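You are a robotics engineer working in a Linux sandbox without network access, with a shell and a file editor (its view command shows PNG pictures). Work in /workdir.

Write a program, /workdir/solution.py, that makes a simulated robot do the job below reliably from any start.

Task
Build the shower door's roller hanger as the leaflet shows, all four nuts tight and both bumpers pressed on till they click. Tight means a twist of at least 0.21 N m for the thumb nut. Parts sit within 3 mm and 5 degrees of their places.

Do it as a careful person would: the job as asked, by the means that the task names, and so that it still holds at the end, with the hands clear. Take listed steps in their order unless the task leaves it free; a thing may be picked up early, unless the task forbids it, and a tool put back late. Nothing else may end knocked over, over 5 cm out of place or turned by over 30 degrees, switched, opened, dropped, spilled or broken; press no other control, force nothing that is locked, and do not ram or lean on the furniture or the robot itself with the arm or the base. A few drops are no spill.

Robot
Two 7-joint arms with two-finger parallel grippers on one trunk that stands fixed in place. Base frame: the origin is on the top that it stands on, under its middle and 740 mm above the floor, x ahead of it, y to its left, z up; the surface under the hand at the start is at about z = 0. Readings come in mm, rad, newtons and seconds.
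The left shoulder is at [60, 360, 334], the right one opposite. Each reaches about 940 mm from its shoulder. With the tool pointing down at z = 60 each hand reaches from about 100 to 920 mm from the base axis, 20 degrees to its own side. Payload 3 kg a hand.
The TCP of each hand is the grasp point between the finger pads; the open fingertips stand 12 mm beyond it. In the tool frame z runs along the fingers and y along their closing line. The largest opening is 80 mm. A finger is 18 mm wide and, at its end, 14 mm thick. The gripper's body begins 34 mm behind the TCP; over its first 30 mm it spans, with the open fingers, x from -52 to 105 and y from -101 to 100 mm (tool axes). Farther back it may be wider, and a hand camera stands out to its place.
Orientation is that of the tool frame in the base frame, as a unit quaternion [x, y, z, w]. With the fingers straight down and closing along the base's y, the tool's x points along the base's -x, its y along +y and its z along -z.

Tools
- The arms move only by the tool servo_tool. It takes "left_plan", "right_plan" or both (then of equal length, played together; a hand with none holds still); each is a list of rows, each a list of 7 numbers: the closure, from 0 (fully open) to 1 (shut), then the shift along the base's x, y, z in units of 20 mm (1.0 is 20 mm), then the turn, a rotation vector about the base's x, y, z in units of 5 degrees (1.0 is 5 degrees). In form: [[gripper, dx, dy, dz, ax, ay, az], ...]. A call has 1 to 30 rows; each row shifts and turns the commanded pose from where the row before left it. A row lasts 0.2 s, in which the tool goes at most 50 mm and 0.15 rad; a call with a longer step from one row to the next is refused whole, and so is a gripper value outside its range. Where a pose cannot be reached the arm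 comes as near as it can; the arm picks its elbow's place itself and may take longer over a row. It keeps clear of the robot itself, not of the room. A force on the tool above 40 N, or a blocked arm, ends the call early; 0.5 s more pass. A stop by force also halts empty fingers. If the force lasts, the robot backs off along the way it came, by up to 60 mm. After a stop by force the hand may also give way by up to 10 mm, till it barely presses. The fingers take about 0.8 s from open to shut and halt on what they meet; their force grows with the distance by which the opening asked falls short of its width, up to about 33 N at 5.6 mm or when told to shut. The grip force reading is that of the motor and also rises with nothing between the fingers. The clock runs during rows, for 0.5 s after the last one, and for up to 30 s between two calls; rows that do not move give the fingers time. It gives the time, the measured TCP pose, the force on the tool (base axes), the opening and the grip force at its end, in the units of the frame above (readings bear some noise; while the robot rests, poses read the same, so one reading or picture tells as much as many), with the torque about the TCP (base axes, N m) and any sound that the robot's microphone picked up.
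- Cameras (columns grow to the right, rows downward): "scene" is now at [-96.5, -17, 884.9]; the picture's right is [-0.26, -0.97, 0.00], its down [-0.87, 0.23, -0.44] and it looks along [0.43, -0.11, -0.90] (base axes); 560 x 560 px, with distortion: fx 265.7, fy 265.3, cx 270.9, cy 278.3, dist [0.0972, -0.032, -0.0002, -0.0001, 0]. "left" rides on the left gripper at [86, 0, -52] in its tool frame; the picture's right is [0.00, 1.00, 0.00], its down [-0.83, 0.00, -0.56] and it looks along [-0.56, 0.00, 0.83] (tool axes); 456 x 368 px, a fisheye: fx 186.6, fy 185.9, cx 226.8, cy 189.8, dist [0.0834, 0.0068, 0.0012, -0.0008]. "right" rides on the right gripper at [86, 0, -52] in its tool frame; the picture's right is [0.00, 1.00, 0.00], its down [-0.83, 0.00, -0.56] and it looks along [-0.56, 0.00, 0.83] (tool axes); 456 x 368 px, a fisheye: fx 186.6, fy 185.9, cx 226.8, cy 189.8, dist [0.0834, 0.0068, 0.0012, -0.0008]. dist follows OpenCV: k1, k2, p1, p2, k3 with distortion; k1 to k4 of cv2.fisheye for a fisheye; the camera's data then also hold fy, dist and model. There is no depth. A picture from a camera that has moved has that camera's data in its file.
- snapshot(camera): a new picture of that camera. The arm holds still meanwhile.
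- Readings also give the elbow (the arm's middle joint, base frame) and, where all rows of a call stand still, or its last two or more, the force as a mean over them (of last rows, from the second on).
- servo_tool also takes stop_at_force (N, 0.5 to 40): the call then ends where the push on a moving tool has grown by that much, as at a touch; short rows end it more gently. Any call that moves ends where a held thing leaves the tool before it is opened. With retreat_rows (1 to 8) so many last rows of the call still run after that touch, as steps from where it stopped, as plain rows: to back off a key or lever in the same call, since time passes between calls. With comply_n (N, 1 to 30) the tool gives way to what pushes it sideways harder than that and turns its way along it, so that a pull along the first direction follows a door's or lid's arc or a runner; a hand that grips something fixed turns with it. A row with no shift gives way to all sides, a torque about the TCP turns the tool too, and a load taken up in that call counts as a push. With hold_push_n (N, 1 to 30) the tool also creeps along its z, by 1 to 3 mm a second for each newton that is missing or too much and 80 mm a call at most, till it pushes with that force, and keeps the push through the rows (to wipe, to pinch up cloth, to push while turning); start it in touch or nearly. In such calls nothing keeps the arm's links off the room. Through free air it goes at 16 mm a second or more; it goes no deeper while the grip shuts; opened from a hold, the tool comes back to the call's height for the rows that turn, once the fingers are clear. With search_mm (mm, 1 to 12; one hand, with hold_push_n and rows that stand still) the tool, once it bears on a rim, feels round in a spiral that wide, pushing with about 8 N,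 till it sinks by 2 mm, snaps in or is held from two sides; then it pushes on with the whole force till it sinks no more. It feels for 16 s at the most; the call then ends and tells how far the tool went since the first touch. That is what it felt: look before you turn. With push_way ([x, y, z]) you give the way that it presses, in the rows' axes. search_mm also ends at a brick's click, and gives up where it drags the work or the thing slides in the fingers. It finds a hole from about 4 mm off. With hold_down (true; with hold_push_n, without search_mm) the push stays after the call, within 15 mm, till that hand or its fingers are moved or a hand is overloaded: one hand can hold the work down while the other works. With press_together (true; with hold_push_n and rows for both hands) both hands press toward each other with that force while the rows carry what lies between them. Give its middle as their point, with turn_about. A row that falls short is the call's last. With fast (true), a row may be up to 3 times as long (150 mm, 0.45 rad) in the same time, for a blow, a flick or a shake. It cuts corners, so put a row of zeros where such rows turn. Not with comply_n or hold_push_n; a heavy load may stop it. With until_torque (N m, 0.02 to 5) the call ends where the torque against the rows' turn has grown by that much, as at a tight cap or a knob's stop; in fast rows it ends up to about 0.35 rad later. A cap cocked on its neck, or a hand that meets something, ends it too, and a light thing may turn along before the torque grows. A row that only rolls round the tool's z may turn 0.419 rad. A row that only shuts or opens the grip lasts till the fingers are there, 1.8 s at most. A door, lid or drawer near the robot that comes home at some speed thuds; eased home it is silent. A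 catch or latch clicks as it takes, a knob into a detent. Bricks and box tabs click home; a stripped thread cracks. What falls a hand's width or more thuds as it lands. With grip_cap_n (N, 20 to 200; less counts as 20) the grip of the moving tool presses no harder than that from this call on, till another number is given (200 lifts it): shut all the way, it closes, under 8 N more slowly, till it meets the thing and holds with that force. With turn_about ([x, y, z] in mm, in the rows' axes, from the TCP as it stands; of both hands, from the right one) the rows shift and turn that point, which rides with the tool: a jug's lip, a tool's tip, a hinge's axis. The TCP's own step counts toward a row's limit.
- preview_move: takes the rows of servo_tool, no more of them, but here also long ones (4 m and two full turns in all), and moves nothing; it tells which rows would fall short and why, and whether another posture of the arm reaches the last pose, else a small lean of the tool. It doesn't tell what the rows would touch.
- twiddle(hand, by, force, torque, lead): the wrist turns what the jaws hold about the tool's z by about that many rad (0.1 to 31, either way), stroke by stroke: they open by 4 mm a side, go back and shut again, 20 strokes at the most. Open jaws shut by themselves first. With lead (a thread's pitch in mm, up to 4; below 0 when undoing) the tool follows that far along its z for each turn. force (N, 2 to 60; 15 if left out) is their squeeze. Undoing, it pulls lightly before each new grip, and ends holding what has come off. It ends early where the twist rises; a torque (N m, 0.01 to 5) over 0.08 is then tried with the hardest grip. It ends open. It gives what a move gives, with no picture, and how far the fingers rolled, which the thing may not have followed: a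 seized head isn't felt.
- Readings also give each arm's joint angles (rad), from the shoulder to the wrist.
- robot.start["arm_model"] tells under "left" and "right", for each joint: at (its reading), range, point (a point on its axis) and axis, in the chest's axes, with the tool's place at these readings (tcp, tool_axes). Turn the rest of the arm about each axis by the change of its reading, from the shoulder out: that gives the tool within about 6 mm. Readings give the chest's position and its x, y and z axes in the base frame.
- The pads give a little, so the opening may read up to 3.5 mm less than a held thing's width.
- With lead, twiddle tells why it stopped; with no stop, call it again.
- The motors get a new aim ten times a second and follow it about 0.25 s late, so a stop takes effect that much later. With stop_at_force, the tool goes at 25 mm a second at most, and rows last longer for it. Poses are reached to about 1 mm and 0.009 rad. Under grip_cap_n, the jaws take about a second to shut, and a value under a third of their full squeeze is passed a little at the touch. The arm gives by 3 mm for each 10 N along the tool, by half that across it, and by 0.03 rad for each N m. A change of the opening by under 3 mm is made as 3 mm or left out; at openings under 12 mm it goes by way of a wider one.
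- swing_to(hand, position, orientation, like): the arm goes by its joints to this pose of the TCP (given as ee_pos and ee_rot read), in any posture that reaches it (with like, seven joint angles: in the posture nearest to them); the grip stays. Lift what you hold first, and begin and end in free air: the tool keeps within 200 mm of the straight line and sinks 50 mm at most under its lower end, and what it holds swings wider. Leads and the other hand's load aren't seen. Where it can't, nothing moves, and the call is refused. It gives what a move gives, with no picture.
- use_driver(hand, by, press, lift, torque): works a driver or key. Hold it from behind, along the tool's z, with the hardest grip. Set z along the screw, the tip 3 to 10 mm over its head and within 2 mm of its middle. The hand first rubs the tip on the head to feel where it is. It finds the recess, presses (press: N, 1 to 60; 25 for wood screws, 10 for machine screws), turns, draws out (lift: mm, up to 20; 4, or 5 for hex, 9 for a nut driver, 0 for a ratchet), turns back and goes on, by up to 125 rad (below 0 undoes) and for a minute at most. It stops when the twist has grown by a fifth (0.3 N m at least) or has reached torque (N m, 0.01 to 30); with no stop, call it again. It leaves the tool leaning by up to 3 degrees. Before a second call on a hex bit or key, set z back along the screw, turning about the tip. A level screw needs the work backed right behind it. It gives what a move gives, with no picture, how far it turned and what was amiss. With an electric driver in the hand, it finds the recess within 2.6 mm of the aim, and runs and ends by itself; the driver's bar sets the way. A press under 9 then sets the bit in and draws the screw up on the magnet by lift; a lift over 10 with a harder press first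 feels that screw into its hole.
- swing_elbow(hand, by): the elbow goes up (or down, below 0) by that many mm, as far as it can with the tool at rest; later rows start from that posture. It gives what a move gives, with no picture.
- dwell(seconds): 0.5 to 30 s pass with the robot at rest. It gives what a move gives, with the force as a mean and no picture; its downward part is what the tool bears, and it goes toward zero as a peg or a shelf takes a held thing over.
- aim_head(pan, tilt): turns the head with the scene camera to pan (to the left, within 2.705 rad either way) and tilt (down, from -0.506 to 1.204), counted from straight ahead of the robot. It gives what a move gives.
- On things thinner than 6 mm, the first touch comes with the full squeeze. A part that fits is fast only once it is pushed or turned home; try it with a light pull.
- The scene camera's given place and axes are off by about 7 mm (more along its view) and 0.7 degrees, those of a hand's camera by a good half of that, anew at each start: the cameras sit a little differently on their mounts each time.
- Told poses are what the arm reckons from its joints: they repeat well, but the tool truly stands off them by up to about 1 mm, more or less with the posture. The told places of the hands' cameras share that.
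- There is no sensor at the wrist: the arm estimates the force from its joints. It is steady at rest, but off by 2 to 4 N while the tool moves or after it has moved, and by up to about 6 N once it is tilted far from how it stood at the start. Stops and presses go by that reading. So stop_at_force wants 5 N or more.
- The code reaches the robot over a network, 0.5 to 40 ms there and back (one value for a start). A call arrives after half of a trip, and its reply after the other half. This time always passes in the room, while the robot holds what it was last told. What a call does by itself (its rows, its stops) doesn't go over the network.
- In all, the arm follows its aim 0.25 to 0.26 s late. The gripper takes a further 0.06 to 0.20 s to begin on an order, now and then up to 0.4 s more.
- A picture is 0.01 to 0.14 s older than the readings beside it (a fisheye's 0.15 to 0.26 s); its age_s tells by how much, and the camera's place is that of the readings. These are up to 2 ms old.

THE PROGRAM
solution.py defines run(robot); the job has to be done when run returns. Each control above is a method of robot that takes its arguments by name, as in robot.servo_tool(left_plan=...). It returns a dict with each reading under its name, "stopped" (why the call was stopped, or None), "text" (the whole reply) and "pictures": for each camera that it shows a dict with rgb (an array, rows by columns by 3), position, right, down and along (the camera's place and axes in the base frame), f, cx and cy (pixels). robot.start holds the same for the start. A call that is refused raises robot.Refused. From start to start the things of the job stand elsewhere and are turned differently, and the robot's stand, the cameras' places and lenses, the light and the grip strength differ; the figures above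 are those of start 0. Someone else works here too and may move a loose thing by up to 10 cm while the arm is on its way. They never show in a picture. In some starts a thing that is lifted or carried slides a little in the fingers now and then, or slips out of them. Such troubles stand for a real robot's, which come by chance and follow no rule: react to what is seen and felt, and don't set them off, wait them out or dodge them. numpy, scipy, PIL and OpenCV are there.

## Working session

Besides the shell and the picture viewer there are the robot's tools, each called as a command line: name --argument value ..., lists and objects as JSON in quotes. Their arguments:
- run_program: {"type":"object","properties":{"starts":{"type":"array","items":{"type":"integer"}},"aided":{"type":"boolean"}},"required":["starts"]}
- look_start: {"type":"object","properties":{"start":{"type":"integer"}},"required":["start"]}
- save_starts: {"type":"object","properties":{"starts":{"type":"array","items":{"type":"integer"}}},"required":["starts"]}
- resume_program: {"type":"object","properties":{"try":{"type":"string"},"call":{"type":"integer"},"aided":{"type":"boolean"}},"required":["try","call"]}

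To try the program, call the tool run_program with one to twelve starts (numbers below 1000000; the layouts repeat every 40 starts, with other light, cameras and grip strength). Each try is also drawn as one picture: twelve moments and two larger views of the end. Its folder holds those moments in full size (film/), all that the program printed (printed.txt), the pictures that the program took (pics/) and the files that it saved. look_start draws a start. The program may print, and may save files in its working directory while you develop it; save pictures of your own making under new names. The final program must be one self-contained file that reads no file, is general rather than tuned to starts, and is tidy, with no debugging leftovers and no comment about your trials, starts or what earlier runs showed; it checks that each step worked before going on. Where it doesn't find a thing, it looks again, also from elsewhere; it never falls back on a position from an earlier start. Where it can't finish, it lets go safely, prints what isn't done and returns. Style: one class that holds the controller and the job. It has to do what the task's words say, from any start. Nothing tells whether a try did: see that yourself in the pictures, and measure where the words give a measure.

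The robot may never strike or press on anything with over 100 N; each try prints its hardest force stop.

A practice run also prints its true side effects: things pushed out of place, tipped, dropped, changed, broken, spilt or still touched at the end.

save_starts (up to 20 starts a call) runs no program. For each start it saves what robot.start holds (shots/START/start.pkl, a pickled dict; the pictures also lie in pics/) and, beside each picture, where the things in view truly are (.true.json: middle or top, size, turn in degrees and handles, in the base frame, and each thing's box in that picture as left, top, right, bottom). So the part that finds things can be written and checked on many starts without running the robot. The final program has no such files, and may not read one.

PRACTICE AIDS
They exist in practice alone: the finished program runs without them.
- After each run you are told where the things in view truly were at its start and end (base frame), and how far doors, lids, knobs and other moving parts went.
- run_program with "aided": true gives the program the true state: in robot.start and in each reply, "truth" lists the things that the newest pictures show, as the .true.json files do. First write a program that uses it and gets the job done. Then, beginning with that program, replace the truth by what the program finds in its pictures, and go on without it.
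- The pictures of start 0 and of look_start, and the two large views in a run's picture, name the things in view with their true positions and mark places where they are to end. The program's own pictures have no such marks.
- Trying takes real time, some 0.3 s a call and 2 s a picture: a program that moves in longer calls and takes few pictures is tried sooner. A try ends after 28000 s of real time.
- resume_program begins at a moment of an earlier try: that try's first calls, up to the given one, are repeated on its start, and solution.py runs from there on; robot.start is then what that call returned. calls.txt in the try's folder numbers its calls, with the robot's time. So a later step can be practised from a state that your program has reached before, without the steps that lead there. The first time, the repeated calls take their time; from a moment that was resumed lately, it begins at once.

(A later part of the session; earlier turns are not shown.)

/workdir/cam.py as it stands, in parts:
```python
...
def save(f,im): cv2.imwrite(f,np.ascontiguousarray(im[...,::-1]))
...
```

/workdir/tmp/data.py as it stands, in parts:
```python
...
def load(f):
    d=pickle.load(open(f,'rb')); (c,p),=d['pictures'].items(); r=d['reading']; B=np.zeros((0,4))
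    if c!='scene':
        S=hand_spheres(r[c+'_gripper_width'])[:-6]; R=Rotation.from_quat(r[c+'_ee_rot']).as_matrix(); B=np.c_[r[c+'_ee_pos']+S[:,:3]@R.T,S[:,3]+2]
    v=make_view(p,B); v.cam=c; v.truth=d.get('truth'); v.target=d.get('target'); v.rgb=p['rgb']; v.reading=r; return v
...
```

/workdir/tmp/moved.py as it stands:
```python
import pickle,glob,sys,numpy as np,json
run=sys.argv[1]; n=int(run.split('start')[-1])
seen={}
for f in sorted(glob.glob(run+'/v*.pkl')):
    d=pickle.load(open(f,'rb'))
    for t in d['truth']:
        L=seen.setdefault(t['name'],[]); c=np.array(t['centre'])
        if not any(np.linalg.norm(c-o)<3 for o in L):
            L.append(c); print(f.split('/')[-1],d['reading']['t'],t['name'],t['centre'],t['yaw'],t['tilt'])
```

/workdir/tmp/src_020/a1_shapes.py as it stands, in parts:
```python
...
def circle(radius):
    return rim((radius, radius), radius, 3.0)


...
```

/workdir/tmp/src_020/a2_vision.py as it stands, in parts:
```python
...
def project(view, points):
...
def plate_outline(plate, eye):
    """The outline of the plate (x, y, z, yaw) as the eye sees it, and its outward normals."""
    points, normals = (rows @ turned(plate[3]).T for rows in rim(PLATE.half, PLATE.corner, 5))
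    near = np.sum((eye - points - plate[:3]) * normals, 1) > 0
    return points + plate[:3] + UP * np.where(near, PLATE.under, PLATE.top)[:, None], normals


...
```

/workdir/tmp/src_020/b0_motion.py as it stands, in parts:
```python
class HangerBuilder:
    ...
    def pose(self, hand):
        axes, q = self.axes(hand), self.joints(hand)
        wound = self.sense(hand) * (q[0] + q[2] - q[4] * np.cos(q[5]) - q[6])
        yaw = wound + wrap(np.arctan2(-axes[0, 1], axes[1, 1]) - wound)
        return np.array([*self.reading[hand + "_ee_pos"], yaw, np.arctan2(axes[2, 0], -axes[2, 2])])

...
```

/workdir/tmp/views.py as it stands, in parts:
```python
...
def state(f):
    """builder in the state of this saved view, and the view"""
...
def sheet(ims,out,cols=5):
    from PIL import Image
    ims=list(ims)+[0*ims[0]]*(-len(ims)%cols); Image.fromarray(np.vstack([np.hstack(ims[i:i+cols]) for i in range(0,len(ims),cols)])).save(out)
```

```bash
cd /workdir && for f in runs/009*/solution.py runs/011*/solution.py; do echo $f; grep -n "until_torque" $f | cut -c1-220; done | head -12; ls runs | tr '\n' ' '; grep -n "until_torque\|twiddle" ex*.py | cut -c1-220; for r in runs/00[3-9]* runs/01[0-2]*; do if grep -q -i "twist\|torque" $r/printed.txt 2>/dev/null; then echo $r $(grep -c -i "twist\|torque" $r/printed.txt); fi; done
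```

```text
runs/009_start0/solution.py
61:    roll(-3.4,.41,1.25,until_torque=.2)
64:        r=roll(-4.1,.41,1.25,until_torque=.2) if i<6 else roll(-4.1,.15,1.25,until_torque=.12)
runs/011_start0/solution.py
61:    for t in (.1,.15,.2,.2): roll(-.2,.04,until_torque=t)
65:            roll(-.2,.04,until_torque=t)
70:        roll(.12,.02,until_torque=t); s=b.last['stopped']
002_start1 004_start0 005_start0 006_start0 007_start0 008_start0 009_start0 010_start0 011_start0 012_start18 012_start3 012_start5 012_start9 013_start40 013_start44 013_start45 013_start51 013_start52 013_start56 013_start58 013_start59 013_start62 013_start66 013_start68 013_start78 014_start1 014_start10 014_start2 014_start6 014_start7 014_start8 015_start0 015_start1 015_start2 016_start0 016_start2 016_start3 016_start7 017_start0 018_start7 019_start0 019_start1 019_start12 019_start18 019_start19 019_start2 019_start22 019_start28 019_start3 019_start4 019_start5 019_start7 020_start1 020_start12 020_start14 020_start19 020_start22 020_start26 020_start28 020_start29 020_start3 020_start4 020_start5 020_start7 ex5.py:21:        b.up(robot.twiddle(hand=h,by=20,torque=0.3,lead=1.25)); b.say('twiddle'); b.look(h,f'nut_tw{i}'); b.near('thumb nut',S); print(b.st['left_joint angles'])
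ex6.py:11:    for t in (.1,.15,.2,.2): roll(-.2,.04,until_torque=t)
ex6.py:15:            roll(-.2,.04,until_torque=t)
ex6.py:20:        roll(.12,.02,until_torque=t); s=b.last['stopped']
runs/004_start0 3
runs/006_start0 2
runs/007_start0 2
runs/008_start0 1
runs/009_start0 1
runs/010_start0 14
runs/011_start0 28
```

```bash
cd /workdir && sed -n 48,75p runs/009_start0/solution.py | cut -c1-240; cut -c1-230 runs/009_start0/printed.txt | head -40; echo ======; cat ex6.py | cut -c1-240; cut -c1-200 runs/011_start0/printed.txt | head -60
```

```text
    def near(s, name, p):
        T = [t for t in s.last.get('truth', []) if t['name'] == name]
        if T: t = min(T, key=lambda t: np.linalg.norm(np.array(t['centre'][:2]) - p[:2])); print('   truth', name, t['centre'], t['yaw'], t['tilt']); return t
import time
def run(robot):
    b = B(robot); h='left'; S=[355.6,20]
    b.g[h]=1
    def roll(a,step,lead=0,still=0,**k):
        n=int(np.ceil(abs(a)/step)); d=a/n
        r=b.servo(h,[[b.g[h],0,0,d*lead/(2*np.pi)/20,0,0,np.degrees(d)/5]]*n+[[b.g[h],0,0,0,0,0,0]]*still,**k); b.say('roll %.2f'%a); print('     q',b.st['left_joint angles']); return r
    def truth():
        r=robot.snapshot(camera=h); b.last=r; b.near('thumb nut',S); b.near('hanger plate',S)
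    b.grip(h,0,grip_cap_n=20)
    roll(-3.4,.41,1.25,until_torque=.2)
    for i in range(9):
        b.grip(h,36); roll(4.1,.41); b.grip(h,0)
        r=roll(-4.1,.41,1.25,until_torque=.2) if i<6 else roll(-4.1,.15,1.25,until_torque=.12)
        if i%3==0 or r['stopped']: truth()
        if r['stopped']: break
    b.grip(h,36); roll(1,.41); b.grip(h,0)
    for i in range(10):
        roll(-.1,.05,still=2)
        if i%3==2: truth()
    b.grip(h,36); b.grip(h,0)
    for i in range(6):
        roll(.04,.04,still=2)
    truth()
grip 0 t 82.8 [355.6  20.4  54.3] F [-1.8, 1.5, -0.4] T [-0.13, -0.3, 0.2] w 26.8 gf 20.3 None [] []
roll -3.40 t 85.1 [354.9  20.8  53.8] F [-5.6, 2.0, 1.5] T [-0.06, -0.29, 0.23] w 26.7 gf 20.1 None [] []
     q [-0.227, 0.597, 0.925, 2.461, -1.045, 0.538, -1.81]
grip 36 t 86.9 [354.9  20.8  53.7] F [-0.9, 0.8, 0.6] T [-0.08, -0.2, 0.25] w 35.7 gf 0.1 None [] []
roll 4.10 t 89.4 [355.7  20.1  53.4] F [-2.6, 0.3, -0.3] T [0.07, -0.34, 0.25] w 35.7 gf 0.1 None [] []
     q [0.579, 0.335, 0.227, 2.532, -0.255, 0.297, 1.754]
grip 0 t 90.5 [355.3  20.6  53.1] F [-2.7, -0.2, -0.4] T [0.14, -0.41, 0.17] w 27.1 gf 19.1 None [] []
roll -4.10 t 93.0 [354.5  20.7  52.5] F [-6.6, 2.9, 0.0] T [0.03, -0.26, 0.15] w 27.1 gf 19.0 None [] []
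     q [-0.22, 0.6, 0.922, 2.457, -1.049, 0.545, -1.819]
   truth thumb nut [355.0, 21.0, 45.0] -173.0 0
grip 36 t 94.5 [354.6  20.6  52.5] F [-2.3, 0.9, 0.7] T [0.01, -0.22, 0.16] w 36.1 gf 0.0 None [] []
roll 4.10 t 97.0 [355.7  20.9  52.4] F [-0.7, 2.0, -0.7] T [-0.21, -0.16, -0.02] w 36.1 gf 0.2 None [] []
     q [0.585, 0.337, 0.222, 2.536, -0.25, 0.29, 1.747]
grip 0 t 98.1 [355.4  21.   52.3] F [-0.9, 4.7, 1.0] T [-0.2, -0.27, -0.02] w 27.4 gf 19.2 None [] []
roll -4.10 t 101.7 [353.9  20.3  51.7] F [-1.5, 3.3, 1.0] T [-0.13, -0.04, 0.0] w 27.4 gf 19.6 stopped in row 10 (left hand): the torque grew by the amount asked; the commanded pose is now the measured one ['stopped in row 10 (lef
     q [-0.094, 0.518, 0.805, 2.475, -0.932, 0.461, -1.072]
   truth thumb nut [355.0, 21.0, 44.0] -2.0 0
grip 36 t 103.1 [354.   20.3  51.6] F [-0.9, 3.3, 0.9] T [-0.15, -0.08, -0.01] w 36.4 gf 0.1 None [] []
roll 1.00 t 104.2 [354.4  20.1  51.6] F [-1.4, 0.7, -0.3] T [-0.04, -0.31, -0.14] w 36.4 gf 0.0 None [] []
     q [0.096, 0.436, 0.635, 2.496, -0.737, 0.38, -0.194]
grip 0 t 105.5 [354.7  20.2  51.5] F [0.9, -1.3, 0.2] T [0.06, -0.34, -0.1] w 27.4 gf 19.4 None [] []
roll -0.10 t 106.8 [354.6  20.2  51.5] F [0.8, 1.1, 0.3] T [-0.07, -0.56, -0.05] w 27.4 gf 18.9 None [] []
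     q [0.077, 0.443, 0.653, 2.494, -0.757, 0.387, -0.286]
roll -0.10 t 108.1 [354.6  20.2  51.4] F [-1.0, 1.1, 0.4] T [-0.03, -0.33, 0.08] w 27.4 gf 18.8 None [] []
     q [0.059, 0.45, 0.668, 2.491, -0.773, 0.394, -0.372]
roll -0.10 t 109.4 [354.5  20.2  51.4] F [-0.5, 1.5, 0.2] T [-0.04, -0.3, 0.07] w 27.4 gf 18.9 None [] []
     q [0.04, 0.457, 0.686, 2.489, -0.792, 0.403, -0.463]
   truth thumb nut [355.0, 21.0, 44.0] -19.0 0
roll -0.10 t 110.7 [354.4  20.3  51.4] F [-1.7, 1.0, -1.2] T [0.05, -0.44, -0.06] w 27.4 gf 18.9 None [] []
     q [0.028, 0.463, 0.696, 2.489, -0.817, 0.405, -0.545]
roll -0.10 t 112.0 [354.4  20.3  51.4] F [-0.1, 1.3, 0.7] T [-0.11, -0.21, -0.15] w 27.4 gf 18.8 None [] []
     q [-0.009, 0.478, 0.728, 2.484, -0.852, 0.421, -0.616]
roll -0.10 t 113.3 [354.3  20.3  51.3] F [-1.7, 0.4, 0.0] T [0.11, -0.36, -0.11] w 27.4 gf 19.0 None [] []
     q [-0.026, 0.485, 0.744, 2.482, -0.869, 0.429, -0.709]
   truth thumb nut [355.0, 21.0, 44.0] -36.0 0
roll -0.10 t 114.6 [354.3  20.4  51.3] F [-0.8, 0.2, 1.0] T [0.07, -0.23, 0.01] w 27.4 gf 18.6 None [] []
     q [-0.042, 0.494, 0.759, 2.48, -0.887, 0.436, -0.798]
roll -0.10 t 115.9 [354.3  20.4  51.3] F [-1.6, 1.2, -0.6] T [-0.07, -0.25, 0.02] w 27.4 gf 18.6 None [] []
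     q [-0.059, 0.501, 0.773, 2.478, -0.902, 0.443, -0.888]
roll -0.10 t 117.2 [354.2  20.4  51.3] F [-2.9, 0.7, 0.8] T [-0.03, -0.45, 0.02] w 27.4 gf 19.2 None [] []
======
def run(robot):
    b = B(robot); h='left'; S=[355.6,20]
    b.g[h]=1-35/80
    def roll(a,step,**k):
        n=int(np.ceil(abs(a)/step)); d=a/n; R0=b.R(h); T0=np.array(b.st['left_ft_torque'])
        r=b.servo(h,[[b.g[h],0,0,0,0,0,np.degrees(d)/5]]*n,**k)
        print('roll',a,k,'went',(b.R(h)*R0.inv()).as_rotvec()[2].round(3),'STOP' if r['stopped'] else '-',(r['left_ft_torque']-T0).round(2),r['left_gripper_width'],r['left_grasp_force'],r['t'])
    def truth():
        r=robot.snapshot(camera=h); b.last=r; b.near('thumb nut',S); b.near('hanger plate',S)
    roll(4.5,.41); b.servo(h,[[b.g[h],0,0,.25,0,0,0]])
    for t in (.1,.15,.2,.2): roll(-.2,.04,until_torque=t)
    for cap in (20,200):
        for t in (.15,.2,.25,.3,.35,.4,.5,.6):
            b.g[h]=1; b.servo(h,[[1,0,0,0,0,0,0]],grip_cap_n=cap)
            roll(-.2,.04,until_torque=t)
            b.g[h]=1-33/80; b.servo(h,[[b.g[h],0,0,0,0,0,0]])
        truth()
    for t in (.1,.15,.2,.25,.3,.35,.4,.5):
        b.g[h]=1; b.servo(h,[[1,0,0,0,0,0,0]])
        roll(.12,.02,until_torque=t); s=b.last['stopped']
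        b.g[h]=1-33/80; b.servo(h,[[b.g[h],0,0,0,0,0,0]]); truth()
        if not s: break
roll 4.5 {} went -1.772 - [ 0.13 -0.16  0.07] 35.2 0.1 191.5
roll -0.2 {'until_torque': 0.1} went -0.153 STOP [0.07 0.05 0.13] 35.2 0.0 194.1
roll -0.2 {'until_torque': 0.15} went -0.2 - [-0.31  0.01  0.02] 35.2 0.1 196.0
roll -0.2 {'until_torque': 0.2} went -0.199 - [ 0.04 -0.02 -0.24] 35.2 0.0 197.5
roll -0.2 {'until_torque': 0.2} went -0.179 STOP [0.09 0.02 0.19] 35.2 0.0 199.7
roll -0.2 {'until_torque': 0.15} went -0.022 STOP [-0.07  0.01 -0.03] 27.4 19.1 201.7
roll -0.2 {'until_torque': 0.2} went -0.2 - [ 0.2  -0.02  0.02] 27.0 18.3 206.1
roll -0.2 {'until_torque': 0.25} went -0.097 STOP [-0.26  0.    0.  ] 26.8 18.2 209.7
roll -0.2 {'until_torque': 0.3} went -0.052 STOP [ 0.07 -0.4   0.  ] 26.8 19.8 212.6
roll -0.2 {'until_torque': 0.35} went -0.196 - [-0.32  0.33  0.05] 27.4 20.7 217.1
roll -0.2 {'until_torque': 0.4} went -0.204 - [ 0.01  0.35 -0.08] 26.8 19.3 221.1
roll -0.2 {'until_torque': 0.5} went -0.191 - [-0.18  0.04  0.24] 27.1 18.9 224.6
roll -0.2 {'until_torque': 0.6} went -0.194 - [ 0.21 -0.27  0.05] 27.3 18.4 228.2
   truth thumb nut [357.0, 20.0, 39.0] -117.0 0
   truth hanger plate [329.0, -49.0, 22.0] -91.0 0
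roll -0.2 {'until_torque': 0.15} went -0.18 STOP [ 0.25  0.02 -0.15] 26.6 32.9 232.3
roll -0.2 {'until_torque': 0.2} went -0.016 STOP [-0.36 -0.13 -0.15] 26.6 33.2 235.2
roll -0.2 {'until_torque': 0.25} went -0.023 STOP [ 0.09 -0.04 -0.07] 26.6 32.6 238.7
roll -0.2 {'until_torque': 0.3} went -0.006 STOP [-0.01 -0.01 -0.04] 26.6 32.8 241.4
roll -0.2 {'until_torque': 0.35} went -0.007 STOP [ 0.04  0.18 -0.07] 26.6 33.4 244.1
roll -0.2 {'until_torque': 0.4} went -0.194 - [ 0.09 -0.32 -0.06] 27.1 32.8 248.3
roll -0.2 {'until_torque': 0.5} went -0.195 - [ 0.13  0.01 -0.05] 26.7 33.0 252.2
roll -0.2 {'until_torque': 0.6} went -0.185 - [-0.17  0.39  0.36] 26.7 33.3 256.4
   truth thumb nut [356.0, 21.0, 39.0] -118.0 0
   truth hanger plate [329.0, -49.0, 22.0] -91.0 0
roll 0.12 {'until_torque': 0.1} went 0.108 STOP [-0.12 -0.05  0.26] 26.6 33.3 261.0
   truth thumb nut [356.0, 21.0, 39.0] -117.0 0
   truth hanger plate [328.0, -49.0, 22.0] -91.0 0
roll 0.12 {'until_torque': 0.15} went 0.013 STOP [ 0.08 -0.01  0.25] 26.6 32.6 263.8
   truth thumb nut [356.0, 21.0, 39.0] -117.0 0
   truth hanger plate [328.0, -49.0, 22.0] -91.0 0
roll 0.12 {'until_torque': 0.2} went 0.013 STOP [ 0.08 -0.06  0.03] 26.6 33.1 266.6
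   truth thumb nut [356.0, 21.0, 39.0] -117.0 0
   truth hanger plate [328.0, -49.0, 22.0] -91.0 0
roll 0.12 {'until_torque': 0.25} went 0.012 STOP [-0.17 -0.05  0.17] 26.6 33.2 269.6
   truth thumb nut [356.0, 21.0, 39.0] -117.0 0
   truth hanger plate [328.0, -49.0, 22.0] -91.0 0
roll 0.12 {'until_torque': 0.3} went 0.033 STOP [ 0.07 -0.29 -0.01] 26.6 33.5 272.6
   truth thumb nut [356.0, 21.0, 39.0] -117.0 0
   truth hanger plate [328.0, -49.0, 22.0] -91.0 0
roll 0.12 {'until_torque': 0.35} went 0.009 STOP [0.08 0.07 0.02] 26.6 32.7 276.0
   truth thumb nut [356.0, 21.0, 39.0] -117.0 0
   truth hanger plate [328.0, -49.0, 22.0] -91.0 0
roll 0.12 {'until_torque': 0.4} went 0.009 STOP [ 0.23 -0.21 -0.03] 26.6 33.0 279.3
   truth thumb nut [356.0, 21.0, 39.0] -117.0 0
   truth hanger plate [328.0, -49.0, 22.0] -91.0 0
roll 0.12 {'until_torque': 0.5} went 0.111 - [-0.4   0.09 -0.39] 27.0 33.0 283.2
   truth thumb nut [356.0, 21.0, 39.0] -116.0 0
   truth hanger plate [328.0, -49.0, 22.0] -91.0 0
```

```bash
cd /workdir && cat > tmp/ex_nut.py <<'EOF'
import numpy as np
from scipy.spatial.transform import Rotation
np.set_printoptions(suppress=True,linewidth=200,precision=2)
class E:
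    def __init__(s,r,h): s.r=r; s.h=h; s.st=dict(r.start); s.g=1-36/80
    def say(s,w):
        h=s.h; d=s.st; print(w,'t',d['t'],d[h+'_ee_pos'],'F',d[h+'_wrist_force'],'Tz',d[h+'_ft_torque'][2],'w',d[h+'_gripper_width'],d[h+'_grasp_force'],(d.get('stopped') or '')[:60],d.get('heard') or '')
    def rows(s,rows,w,**k): s.st.update(s.r.servo_tool(**{s.h+'_plan':rows},**k)); s.say(w)
    def grip(s,w,**k): s.g=1-w/80; s.rows([[s.g,0,0,0,0,0,0]],'grip %g'%w,**k)
    def roll(s,a,step=.4,dz=0,**k):
        n=int(np.ceil(abs(a)/step)); s.rows([[s.g,0,0,dz/n/20,0,0,np.degrees(a/n)/5]]*n,'roll %g'%a,**k)
    def truth(s):
        r=s.r.snapshot(camera=s.h); p=np.array(s.st[s.h+'_ee_pos'])
        print('    ',[(t['name'][:6],t['centre'],t['yaw'],t['tilt']) for t in r['truth'] if t['name']=='hanger plate' or t['name']=='thumb nut' and np.linalg.norm(t['centre']-p)<25])
EOF
(cat tmp/ex_nut.py; cat <<'EOF'
def run(robot):
    e=E(robot,'right'); e.say('start'); print(e.st['right_joint angles']); e.truth()
    e.grip(0); print(e.st['text'][:300]); e.truth()
    for i in range(5):
        e.roll(-1.07,dz=-0.21); print('      q',e.st['right_joint angles']); e.truth()
EOF
) > solution.py
```

```text
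(no output)
```

resume_program --try "020_start1" --call 517 --aided true

```text
start 1: the program ran to its end; ended at 807 s after 13 calls; force stops 1, the hardest at 40 N; side effects: dh axle nut1 is still touched; picture: runs/021_start1/film.png
truly, at the start (base frame, mm): gasket strip middle [277.0, -218.0, 14.0], turned -86.0 degrees; clamp bar middle [347.0, -212.0, 15.0], turned -86.0 degrees; axle bush middle [381.0, 536.0, 10.0], turned 113.0 degrees; door roller middle [197.0, 212.0, 8.0], turned 1.0 degrees; thick washer middle [406.0, 398.0, 21.0], turned -74.0 degrees; pane sleeve middle [307.0, 261.0, 5.0], turned 124.0 degrees; axle bush middle [279.0, 410.0, 10.0], turned 114.0 degrees; door roller middle [513.0, 346.0, 8.0], turned -92.0 degrees; thick washer middle [423.0, 341.0, 21.0], turned -74.0 degrees; pane sleeve middle [478.0, 279.0, 5.0], turned -61.0 degrees; thumb nut middle [446.0, 122.0, 6.0], turned 148.0 degrees; thumb nut middle [191.0, -217.0, 6.0], turned 135.0 degrees; end bumper middle [196.0, -114.0, 9.0], turned -146.0 degrees; thumb nut middle [197.0, 24.0, 6.0], turned 92.0 degrees; thumb nut middle [484.0, 17.0, 6.0], turned -157.0 degrees; end bumper middle [68.0, -87.0, 9.0], turned -79.0 degrees
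truly, at the end (base frame, mm): gasket strip middle [345.0, 193.0, 10.0], turned -120.0 degrees; clamp bar middle [346.0, 192.0, 25.0], turned 60.0 degrees; axle bush middle [260.0, 162.0, 18.0], turned -173.0 degrees; door roller middle [329.0, 283.0, 19.0], turned 110.0 degrees; thick washer middle [330.0, 283.0, 30.0], turned -6.0 degrees; pane sleeve middle [323.0, 154.0, 17.0], turned -10.0 degrees; axle bush middle [330.0, 283.0, 18.0], turned -126.0 degrees; door roller middle [260.0, 162.0, 19.0], turned 47.0 degrees; thick washer middle [260.0, 162.0, 30.0], turned 136.0 degrees; pane sleeve middle [368.0, 232.0, 17.0], turned 75.0 degrees; thumb nut middle [260.0, 161.0, 39.0], turned -70.0 degrees; thumb nut middle [191.0, -217.0, 6.0], turned 135.0 degrees; end bumper middle [196.0, -114.0, 9.0], turned -146.0 degrees; thumb nut middle [323.0, 154.0, 34.0], turned 80.0 degrees; thumb nut middle [329.0, 283.0, 39.0], turned -12.0 degrees; hanger plate middle [317.0, 209.0, 22.0], turned 60.0 degrees
start t 795.3 [301.3, 149.7, 39.7] F [3.5, 3.6, -3.9] Tz -0.31 w 39.0 9.0  
[-1.717, -0.578, 2.878, 2.145, 0.206, 0.436, -3.613]
     [('thumb ', [307.0, 154.0, 34.0], 37.0, 0)]
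grip 0 t 800.8 [301.9, 151.0, 40.5] F [4.6, 6.3, -5.7] Tz -0.91 w 37.2 36.2  
t: 800.8
left_ee_pos: [60.3, 839.1, 299.1]
left_ee_rot: [0.708, -0.706, 0.0, 0.002]
left_wrist_force: [-2.6, 0.8, -2.2]
left_mean force: [-2.58, 0.77, -2.26]
left_ft_torque: [0.08, -0.31, -0.1]
left_gripper_width: 46.8
left_grasp_force: 0.1
left_joint angles: [-0.77, -0.23, -0.775, 2.342, -0.195, 0.
     [('thumb ', [307.0, 154.0, 34.0], 42.0, 0)]
roll -1.07 t 802.0 [297.4, 148.2, 40.8] F [-1.7, 1.7, -0.3] Tz -0.18 w 13.3 0.0  
      q [-1.356, -0.684, 2.531, 2.098, 0.672, 0.59, -2.896]
     [('thumb ', [320.0, 155.0, 34.0], -70.0, 0)]
roll -1.07 t 803.9 [296.2, 150.6, 42.6] F [-9.8, 0.7, 4.1] Tz -0.07 w 0.0 24.8  
      q [-1.208, -0.775, 2.365, 2.065, 0.885, 0.71, -1.953]
     []
roll -1.07 t 805.1 [296.4, 150.3, 42.6] F [-8.0, 1.6, 5.6] Tz -0.06 w 0.0 24.6  
      q [-1.107, -0.855, 2.251, 2.061, 1.058, 0.785, -0.988]
     []
roll -1.07 t 806.2 [299.5, 148.7, 41.0] F [0.8, -0.3, 0.0] Tz -0.14 w 0.0 25.0  
      q [-1.068, -0.888, 2.218, 2.075, 1.131, 0.768, 0.04]
     []
roll -1.07 t 807.4 [295.3, 150.4, 40.7] F [-9.3, 2.9, 3.9] Tz 0.1 w 0.0 25.2  
      q [-1.063, -0.874, 2.238, 2.084, 1.093, 0.726, 1.15]
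     []
```

```bash
cd /workdir; ls runs/021_start1 runs/021_start1/pics; python3 -c "
from PIL import Image; import glob
fs=sorted(glob.glob('runs/021_start1/pics/*.png'))[-7:-3]; ims=[Image.open(f) for f in fs]; print(fs)
W=Image.new('RGB',(456*2,368*2))
for i,m in enumerate(ims): W.paste(m.resize((456,368)),(456*(i%2),368*(i//2)))
W.save('tmp/a.png')"
```

```text
runs/021_start1:
calls.txt
film
film.png
pics
printed.txt
solution.py

runs/021_start1/pics:
569_right.json
569_right.png
571_right.json
571_right.png
573_right.json
573_right.png
575_right.json
575_right.png
577_right.json
577_right.png
579_right.json
579_right.png
581_right.json
581_right.png
['runs/021_start1/pics/569_right.png', 'runs/021_start1/pics/571_right.png', 'runs/021_start1/pics/573_right.png', 'runs/021_start1/pics/575_right.png']
```

View /workdir/tmp/a.png

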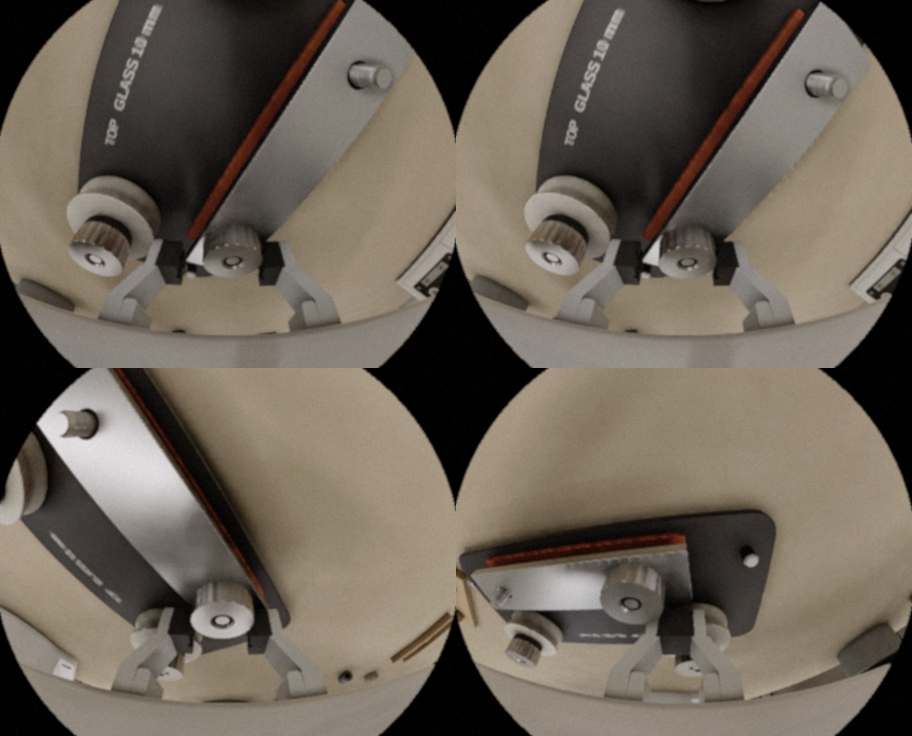

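```bash
cd /workdir && python3 -c "
import pickle,numpy as np
s=pickle.load(open('shots/1/start.pkl','rb')); print(np.array(s['arm_model']['right']['range']).T, np.array(s['arm_model']['right']['axis']).round(2))"; (cat tmp/ex_nut.py; cat <<'EOF'
def run(robot):
    e=E(robot,'right'); e.grip(60)
    e.rows([[e.g,0,0,1,0,0,0]]*3,'up')
    def q(): print('      q',e.st['right_joint angles'],e.st['right_elbow'])
    q()
    for i in range(2):
        e.roll(-5.4); q(); e.grip(70); e.grip(60); e.roll(5.4); q(); e.grip(70); e.grip(60)
    for i in range(4): e.roll(-1.35); q()
    for i in range(4): e.roll(1.35); q()
    e.roll(-5.4,.2); e.roll(5.4,.2); q()
    for i in range(4): e.rows([[e.g,0,0,0,0,0,0]],'still')
EOF
) > solution.py
```

```text
[[-2.86234 -1.72788 -2.86234  0.10472 -2.86234 -0.57596 -3.64774]
 [ 2.86234  1.72788  2.86234  3.03687  2.86234  3.12414  2.07694]] [[ 0.    0.    1.  ]
 [-0.43  0.9   0.  ]
 [ 0.5   0.24  0.83]
 [-0.46  0.89  0.03]
 [ 0.8   0.43 -0.42]
 [-0.47  0.88 -0.  ]
 [ 0.   -0.   -1.  ]]
```

resume_program --try "020_start1" --call 517 --aided true

```text
start 1: the program ran to its end; ended at 845 s after 28 calls; force stops 0; side effects: none; picture: runs/022_start1/film.png
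truly, at the start (base frame, mm): gasket strip middle [277.0, -218.0, 14.0], turned -86.0 degrees; clamp bar middle [347.0, -212.0, 15.0], turned -86.0 degrees; axle bush middle [381.0, 536.0, 10.0], turned 113.0 degrees; door roller middle [197.0, 212.0, 8.0], turned 1.0 degrees; thick washer middle [406.0, 398.0, 21.0], turned -74.0 degrees; pane sleeve middle [307.0, 261.0, 5.0], turned 124.0 degrees; axle bush middle [279.0, 410.0, 10.0], turned 114.0 degrees; door roller middle [513.0, 346.0, 8.0], turned -92.0 degrees; thick washer middle [423.0, 341.0, 21.0], turned -74.0 degrees; pane sleeve middle [478.0, 279.0, 5.0], turned -61.0 degrees; thumb nut middle [446.0, 122.0, 6.0], turned 148.0 degrees; thumb nut middle [191.0, -217.0, 6.0], turned 135.0 degrees; end bumper middle [196.0, -114.0, 9.0], turned -146.0 degrees; thumb nut middle [197.0, 24.0, 6.0], turned 92.0 degrees; thumb nut middle [484.0, 17.0, 6.0], turned -157.0 degrees; end bumper middle [68.0, -87.0, 9.0], turned -79.0 degrees
truly, at the end (base frame, mm): gasket strip middle [330.0, 192.0, 10.0], turned -126.0 degrees; clamp bar middle [329.0, 191.0, 25.0], turned 54.0 degrees; door roller middle [324.0, 283.0, 19.0], turned 104.0 degrees; thick washer middle [324.0, 283.0, 30.0], turned -12.0 degrees; door roller middle [241.0, 170.0, 19.0], turned 29.0 degrees; thick washer middle [241.0, 170.0, 30.0], turned 129.0 degrees; thumb nut middle [241.0, 170.0, 39.0], turned -77.0 degrees; thumb nut middle [191.0, -217.0, 6.0], turned 135.0 degrees; end bumper middle [196.0, -114.0, 9.0], turned -146.0 degrees; thumb nut middle [303.0, 155.0, 34.0], turned 38.0 degrees; thumb nut middle [324.0, 283.0, 39.0], turned -18.0 degrees; end bumper middle [68.0, -87.0, 9.0], turned -79.0 degrees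; hanger plate middle [303.0, 211.0, 22.0], turned 54.0 degrees; peg block middle [415.0, 369.0, 12.0], turned -74.0 degrees; leaflet middle [670.0, 153.0, 133.0], turned -92.0 degrees; plate rest middle [312.0, -215.0, 6.0], turned -86.0 degrees
ll -5.4 t 811.5 [301.8, 148.0, 99.9] F [-0.6, -0.6, -1.4] Tz 0.01 w 59.6 0.0  
      q [-0.913, -0.869, 2.023, 2.115, 1.086, 0.866, 1.199] [-43.0, -104.9, 511.0]
grip 70 t 812.5 [301.8, 147.9, 99.3] F [-0.8, 0.1, -1.3] Tz -0.02 w 69.6 0.1  
grip 60 t 813.4 [301.9, 147.9, 99.2] F [-0.8, 0.2, -1.4] Tz -0.03 w 59.6 0.2  
roll 5.4 t 816.8 [301.5, 147.6, 99.0] F [-0.3, 0.3, -0.7] Tz -0.15 w 59.6 0.0  
      q [-1.688, -0.431, 2.831, 2.185, 0.18, 0.534, -3.639] [109.1, -161.0, 588.0]
grip 70 t 817.7 [301.6, 147.6, 99.0] F [0.0, 0.0, -1.1] Tz -0.14 w 69.6 0.0  
grip 60 t 818.6 [301.8, 147.7, 98.9] F [0.0, 0.0, -1.1] Tz -0.14 w 59.6 0.1  
roll -1.35 t 820.0 [302.1, 147.6, 99.6] F [-0.5, -0.9, 0.0] Tz -0.11 w 59.6 0.0  
      q [-1.281, -0.567, 2.416, 2.121, 0.564, 0.696, -2.543] [49.0, -131.8, 568.0]
roll -1.35 t 821.3 [302.1, 147.4, 99.7] F [0.0, -0.1, -0.9] Tz -0.17 w 59.6 0.0  
      q [-1.117, -0.681, 2.225, 2.098, 0.817, 0.803, -1.365] [14.0, -117.9, 547.9]
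roll -1.35 t 822.6 [301.6, 148.0, 99.5] F [0.0, -0.3, -1.0] Tz -0.15 w 59.6 0.1  
      q [-0.963, -0.82, 2.061, 2.108, 1.061, 0.871, -0.152] [-26.9, -106.9, 521.1]
roll -1.35 t 824.0 [301.7, 148.6, 99.3] F [0.1, -0.3, 0.0] Tz -0.08 w 59.6 0.2  
      q [-0.92, -0.859, 2.035, 2.115, 1.068, 0.855, 1.215] [-41.0, -105.9, 512.0]
roll 1.35 t 825.3 [302.0, 148.1, 99.8] F [0.0, -0.8, -1.0] Tz -0.04 w 59.6 0.1  
      q [-1.068, -0.698, 2.189, 2.124, 0.909, 0.768, -0.086] [2.8, -117.9, 545.0]
roll 1.35 t 826.7 [301.4, 148.3, 99.7] F [0.0, -0.2, -0.4] Tz -0.07 w 59.6 0.1  
      q [-1.251, -0.583, 2.379, 2.117, 0.66, 0.719, -1.279] [43.8, -130.0, 564.9]
roll 1.35 t 828.0 [302.5, 147.8, 99.5] F [-0.6, -0.6, -1.3] Tz -0.11 w 59.6 0.2  
      q [-1.358, -0.532, 2.496, 2.128, 0.487, 0.67, -2.501] [63.0, -137.0, 572.9]
roll 1.35 t 829.6 [302.0, 148.0, 99.7] F [0.8, -0.1, 0.0] Tz 0.0 w 59.6 0.1  
      q [-1.674, -0.435, 2.817, 2.18, 0.195, 0.543, -3.648] [107.0, -159.8, 588.0]
roll -5.4 t 835.5 [302.4, 148.3, 99.4] F [0.7, -0.4, -0.8] Tz -0.15 w 59.6 0.0  
roll 5.4 t 841.6 [302.7, 147.9, 99.6] F [-1.1, -0.6, 0.5] Tz -0.06 w 59.6 0.0  
      q [-1.67, -0.436, 2.813, 2.178, 0.188, 0.545, -3.641] [106.9, -159.1, 587.1]
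still t 842.4 [302.4, 148.1, 99.6] F [-1.4, -0.4, 0.4] Tz -0.05 w 59.6 0.1  
still t 843.1 [302.4, 148.0, 99.5] F [-1.3, -0.5, 0.4] Tz -0.06 w 59.6 0.1  
still t 843.8 [302.4, 148.0, 99.5] F [-1.3, -0.5, 0.4] Tz -0.06 w 59.6 0.1  
still t 844.6 [302.4, 148.1, 99.5] F [-1.3, -0.5, 0.4] Tz -0.06 w 59.6 0.2
```

```bash
cd /workdir/tmp && cat > t1.py <<'EOF'
from views import *
ims=[]
for k in range(8,14):
    b,v=state(f'../runs/020_start26/v{k:03d}_calibrate.pkl'); print(k,v.t,b.pose('right'),v.place,b.plate)
    im=np.ascontiguousarray(v.rgb)
    for p in project(v,plate_outline(b.plate,v.place)[0]): cv2.circle(im,tuple(int(x) for x in p),1,(255,0,0),-1)
    ims.append(im)
sheet(ims[:3],'a.png',3)
EOF
python3 t1.py; grep -c . ../runs/020_start26/log.txt; tail -5 ../runs/020_start26/log.txt | cut -c1-200
```

```text
8 56.9 [ 328.7 -181.2  111.1    2.1    0. ] [ 371.8 -255.8  163.5] [ 328.86 -251.      0.     -0.01]
9 58.8 [ 329.6 -180.8  140.3    2.1    0. ] [ 372.8 -255.5  192.6] [ 328.86 -251.      0.     -0.01]
10 60.7 [ 329.1  -180.9   110.      2.09   -0.  ] [ 371.2 -256.   161.9] [ 328.86 -251.      0.     -0.01]
11 62.6 [ 328.9 -180.6  140.4    2.1    0. ] [ 372.3 -255.2  192.9] [ 328.86 -251.      0.     -0.01]
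12 65.7 [ 330.   -181.2   109.8     2.61    0.  ] [ 404.8 -224.5  162. ] [ 328.86 -251.      0.     -0.01]
13 67.6 [ 329.   -181.3   139.9     2.62   -0.  ] [ 403.6 -224.5  192. ] [ 328.86 -251.      0.     -0.01]
5
19 #16 cal left [-0.19 -1.44 -6.67 -0.3  -0.01 -0.4  -0.06] [ 328.86 -251.      0.     -0.01]
25 #20   v4 map [322.  82. 267.] gas0 cla0 rol2 was2 bus2 sle1 nut1 bum0 cpu 0.91
30 #24   v5 map [ 77.  81. 266.] gas0 cla0 rol2 was2 bus2 sle2 nut1 bum0 cpu 0.92
36 #28   v6 map [558.  84. 266.] gas0 cla0 rol2 was2 bus2 sle2 nut1 bum0 cpu 0.93
42 #32   v7 map [397. 402. 267.] gas0 cla0 rol2 was2 bus2 sle2 nut1 bum0 cpu 1.22
```

View /workdir/tmp/a.png

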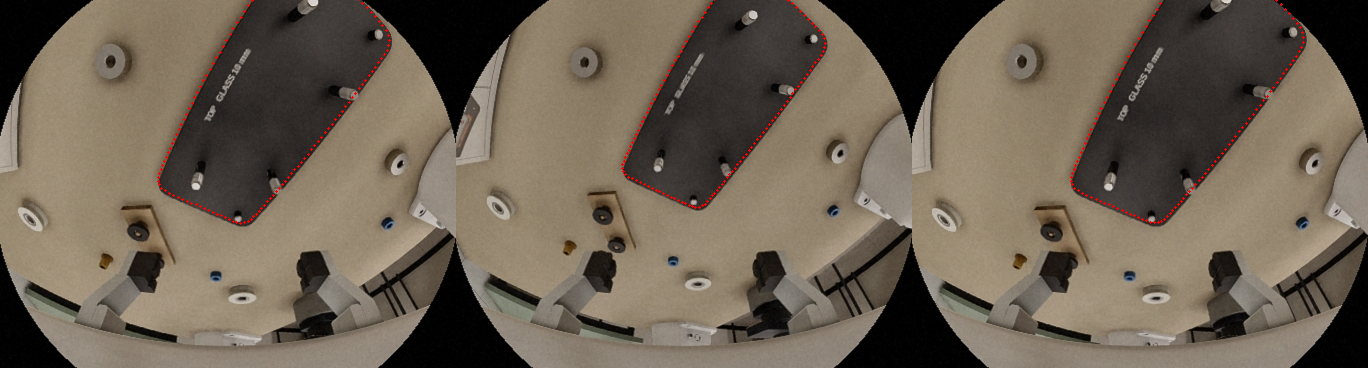

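```bash
cd /workdir && for s in 3 5 22; do echo "-- $s"; grep -h "STOPPED servo" runs/020_start$s/log.txt | cut -c1-380; done; echo; R=runs/020_start3; awk '/===== gasket/{f=1} /===== left sleeve/{f=0} f' $R/log.txt | cut -c1-190; python3 tmp/moved.py $R | grep gasket
```

```text
-- 3
644 #399 STOPPED servo_tool stopped in row 10 (right hand): the held thing left the tool; the commanded pose is now the measured t 646.5 [60.0, 839.8, 298.8] [-1.8, 0.0, -0.5] [64.9, 390.9, 659.0] [306.0, 11.9, 89.7] [0.5, 1.6, -2.0] [149.0, -245.0, 626.9]
1384 #878 STOPPED servo_tool stopped in row 8 (right hand): the force on the tool passed its limit at 40 N (the readings are from t 1386.2 [60.9, 839.9, 299.8] [-2.5, -0.1, -0.4] [-5.0, 392.1, 652.9] [247.7, -2.1, 25.5] [1.5, 0.6, -1.0] [236.9, -254.0, 586.9]
-- 5
826 #585 STOPPED servo_tool stopped in row 6 (left hand): the force on the tool passed its limit at 40 N (the readings are from  t 827.6 [300.4, 47.6, 40.6] [-1.4, -0.7, -0.2] [186.8, 248.2, 613.0] [60.8, -840.0, 300.7] [-0.9, -0.6, -0.9] [14.0, -390.0, 656.0]
952 #656 STOPPED servo_tool stopped in row 5 (left hand): the held thing left the tool; the commanded pose is now the measured o t 953.9 [277.7, -267.1, 90.4] [0.8, -0.2, -1.1] [264.0, 160.0, 493.2] [60.7, -840.0, 300.4] [-0.1, -0.3, -0.2] [14.0, -390.0, 656.0]
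-- 22
619 #387 STOPPED servo_tool stopped in row 14 (left hand): the force on the tool passed its limit at 40 N (the readings are from t 622.1 [169.1, -50.9, 46.9] [-1.4, -0.3, 0.3] [227.2, 237.0, 586.0] [210.2, -101.3, 620.0] [0.4, -2.5, 1.0] [-115.8, -356.9, 609.1]
877 #564 STOPPED servo_tool stopped in row 12 (right hand): the arm was blocked; the commanded pose is now the measured one t 881.8 [60.2, 840.2, 299.4] [-1.6, 0.0, -0.8] [70.0, 391.0, 658.9] [197.8, -18.5, 299.6] [1.0, -2.5, 1.2] [220.0, -490.0, 587.0]
884 #568 STOPPED servo_tool stopped in row 3 (right hand): the arm was blocked; the commanded pose is now the measured one t 886.5 [60.4, 840.1, 299.4] [-1.7, 0.5, -1.1] [71.1, 389.9, 658.9] [197.0, -19.6, 303.0] [0.6, -2.8, 1.6] [219.0, -491.0, 586.9]
888 #572 STOPPED servo_tool stopped in row 3 (right hand): the arm was blocked (forearm on something outside); the commanded pos t 892.3 [60.2, 840.1, 299.4] [-2.2, -0.5, -1.6] [69.9, 389.6, 659.1] [194.5, -21.3, 310.0] [1.3, -2.6, 1.6] [202.0, -492.9, 595.9]

620 #383 ===== gasket (clamp studs)
620 #383   hands ['right'] 0.0
636 #390   v46 map [ 302. -218.  116.] gas1 cla1 rol0 was0 bus0 sle2 nut2 bum2 cpu 0.48
636 #390 seize right gasket [ 344.38 -148.7    14.  ] axis [0. 0. 1.] score 0.73 yaw/lean [61.66  0.  ]
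643 #396   width 30.9 [0.14 0.   9.3 ]
644 #399 STOPPED servo_tool stopped in row 10 (right hand): the held thing left the tool; the commanded pose is now the measured t 646.5 [60.0, 839.8, 298.8] [-1.8, 0.0, -0.5] [64.9, 390.9, 
646 #399 MISHAP the gasket slipped out of the fingers
648 #401 ===== gasket (clamp studs)
648 #401   hands ['right'] 0.0
651 #405   v47 map [317.   3. 214.] gas1 cla1 rol0 was0 bus0 sle2 nut2 bum2 cpu 0.81
660 #409   v48 map [348. -26. 144.] gas1 cla1 rol0 was0 bus0 sle2 nut2 bum2 cpu 0.68
660 #409 drag right gasket [343.58 -25.09  18.94  -1.31   0.73] [355.23 -68.55  18.94  -1.31   0.73]
668 #415   v49 map [360. -69. 142.] gas1 cla1 rol0 was0 bus0 sle2 nut2 bum2 cpu 0.67
677 #419   v50 map [ 389. -126.   80.] gas0 cla1 rol0 was0 bus0 sle2 nut2 bum2 cpu 0.66
681 #423   v51 map [317.  -0. 214.] gas1 cla1 rol0 was0 bus0 sle2 nut2 bum2 cpu 0.75
688 #427   v52 map [352.  -7. 143.] gas0 cla1 rol0 was0 bus0 sle2 nut2 bum2 cpu 0.68
692 #431   v53 map [320.   4. 214.] gas1 cla1 rol0 was0 bus0 sle2 nut2 bum2 cpu 0.8
709 #438   v54 map [344. -29. 144.] gas1 cla1 rol0 was0 bus0 sle2 nut2 bum2 cpu 0.75
709 #438 drag left gasket [344.25 -25.11  18.94  -1.31   0.73] [355.9  -68.57  18.94  -1.31   0.73]
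717 #444   v55 map [355. -70. 143.] gas1 cla1 rol0 was0 bus0 sle2 nut2 bum2 cpu 0.63
722 #448   v56 map [373.  19. 137.] gas1 cla1 rol0 was0 bus0 sle2 nut2 bum2 cpu 0.81
730 #452   v57 map [353. -10. 144.] gas0 cla1 rol0 was0 bus0 sle2 nut2 bum2 cpu 0.78
734 #456   v58 map [323.   1. 215.] gas1 cla1 rol0 was0 bus0 sle2 nut2 bum2 cpu 0.96
741 #460   v59 map [340. -27. 142.] gas1 cla1 rol0 was0 bus0 sle2 nut2 bum2 cpu 0.7
741 #460 drag left gasket [340.48 -25.1   18.94  -1.7    0.73] [334.6  -69.71  18.94  -1.7    0.73]
749 #466   v60 map [334. -71. 144.] gas1 cla1 rol0 was0 bus0 sle2 nut2 bum2 cpu 0.96
753 #470   v61 map [344. -35. 144.] gas1 cla1 rol0 was0 bus0 sle2 nut2 bum2 cpu 0.67
753 #470 drag left gasket [346.1  -31.95  18.94  -1.31   0.73] [357.75 -75.42  18.94  -1.31   0.73]
761 #476   v62 map [358. -77. 143.] gas1 cla1 rol0 was0 bus0 sle2 nut2 bum2 cpu 0.73
761 #476 MISHAP the gasket is not where it was seen
764 #478 ===== gasket (clamp studs)
764 #478   hands ['right'] 0.0
769 #482   v63 map [433.  65.  55.] gas1 cla1 rol0 was0 bus0 sle2 nut2 bum2 cpu 0.45
769 #482 drag left gasket [348.13 -20.55  18.95  -2.36  -0.56] [379.95  11.27  18.95  -2.36  -0.56]
777 #488   v64 map [463.  96.  55.] gas1 cla1 rol0 was0 bus0 sle2 nut2 bum2 cpu 0.76
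780 #492   v65 map [435.  74.  89.] gas1 cla1 rol0 was0 bus0 sle2 nut2 bum2 cpu 0.55
780 #492 seize left gasket [367.32  -3.32   2.  ] axis [0. 0. 1.] score 0.76 yaw/lean [-132.06  -12.  ]
785 #495   width 30.7 [-0.87 -0.   13.05]
787 #496 set_down
792 #500   v66 set_down in hand: truth-belief (tool) [0.11 0.25 0.51] tilt 180
792 #500   v66 map [520. 327.  91.] gas0 cla1 rol0 was0 bus0 sle2 nut2 bum2 cpu 0.12
798 #506   v67 map [528. 334.  90.] gas1 cla1 rol0 was0 bus0 sle2 nut2 bum2 cpu 0.7
807 #511 swing left
822 #516   v68 map [368. 242. 106.] gas1 cla1 rol0 was0 bus0 sle2 nut2 bum2 cpu 0.53
822 #516 seize right gasket [440.27 280.04   2.  ] axis [0. 0. 1.] score 0.8 yaw/lean [29.94  0.  ]
829 #522   width 30.9 [-0.23 -0.   11.6 ]
835 #527   v69 face_seat in hand: truth-belief (tool) [-0.17  0.08 -0.4 ] tilt 180
835 #527 hold 0.53 0.53
841 #531 lower gasket (clamp studs) 0.0 0.0 2.13 31
844 #535 on stud gasket (clamp studs) 0.68 [0.  0.  1.5] 0.96
v001_calibrate.pkl 13.3 gasket strip [344.0, -148.0, 14.0] -118.0 0
v047_look_from.pkl 651.3 gasket strip [342.0, -15.0, 7.0] -131.0 160
v060_drag.pkl 748.6 gasket strip [343.0, -22.0, 6.0] -132.0 164
v064_drag.pkl 777.1 gasket strip [368.0, -3.0, 2.0] -132.0 180
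v066_set_down.pkl 791.6 gasket strip [440.0, 279.0, 48.0] -150.0 180
v067_set_down.pkl 797.6 gasket strip [440.0, 281.0, 2.0] -150.0 180
v069_face_seat.pkl 834.9 gasket strip [248.0, 103.0, 79.0] -91.0 180
v070_fasten.pkl 844.3 gasket strip [249.0, 102.0, 10.0] -91.0 180
```

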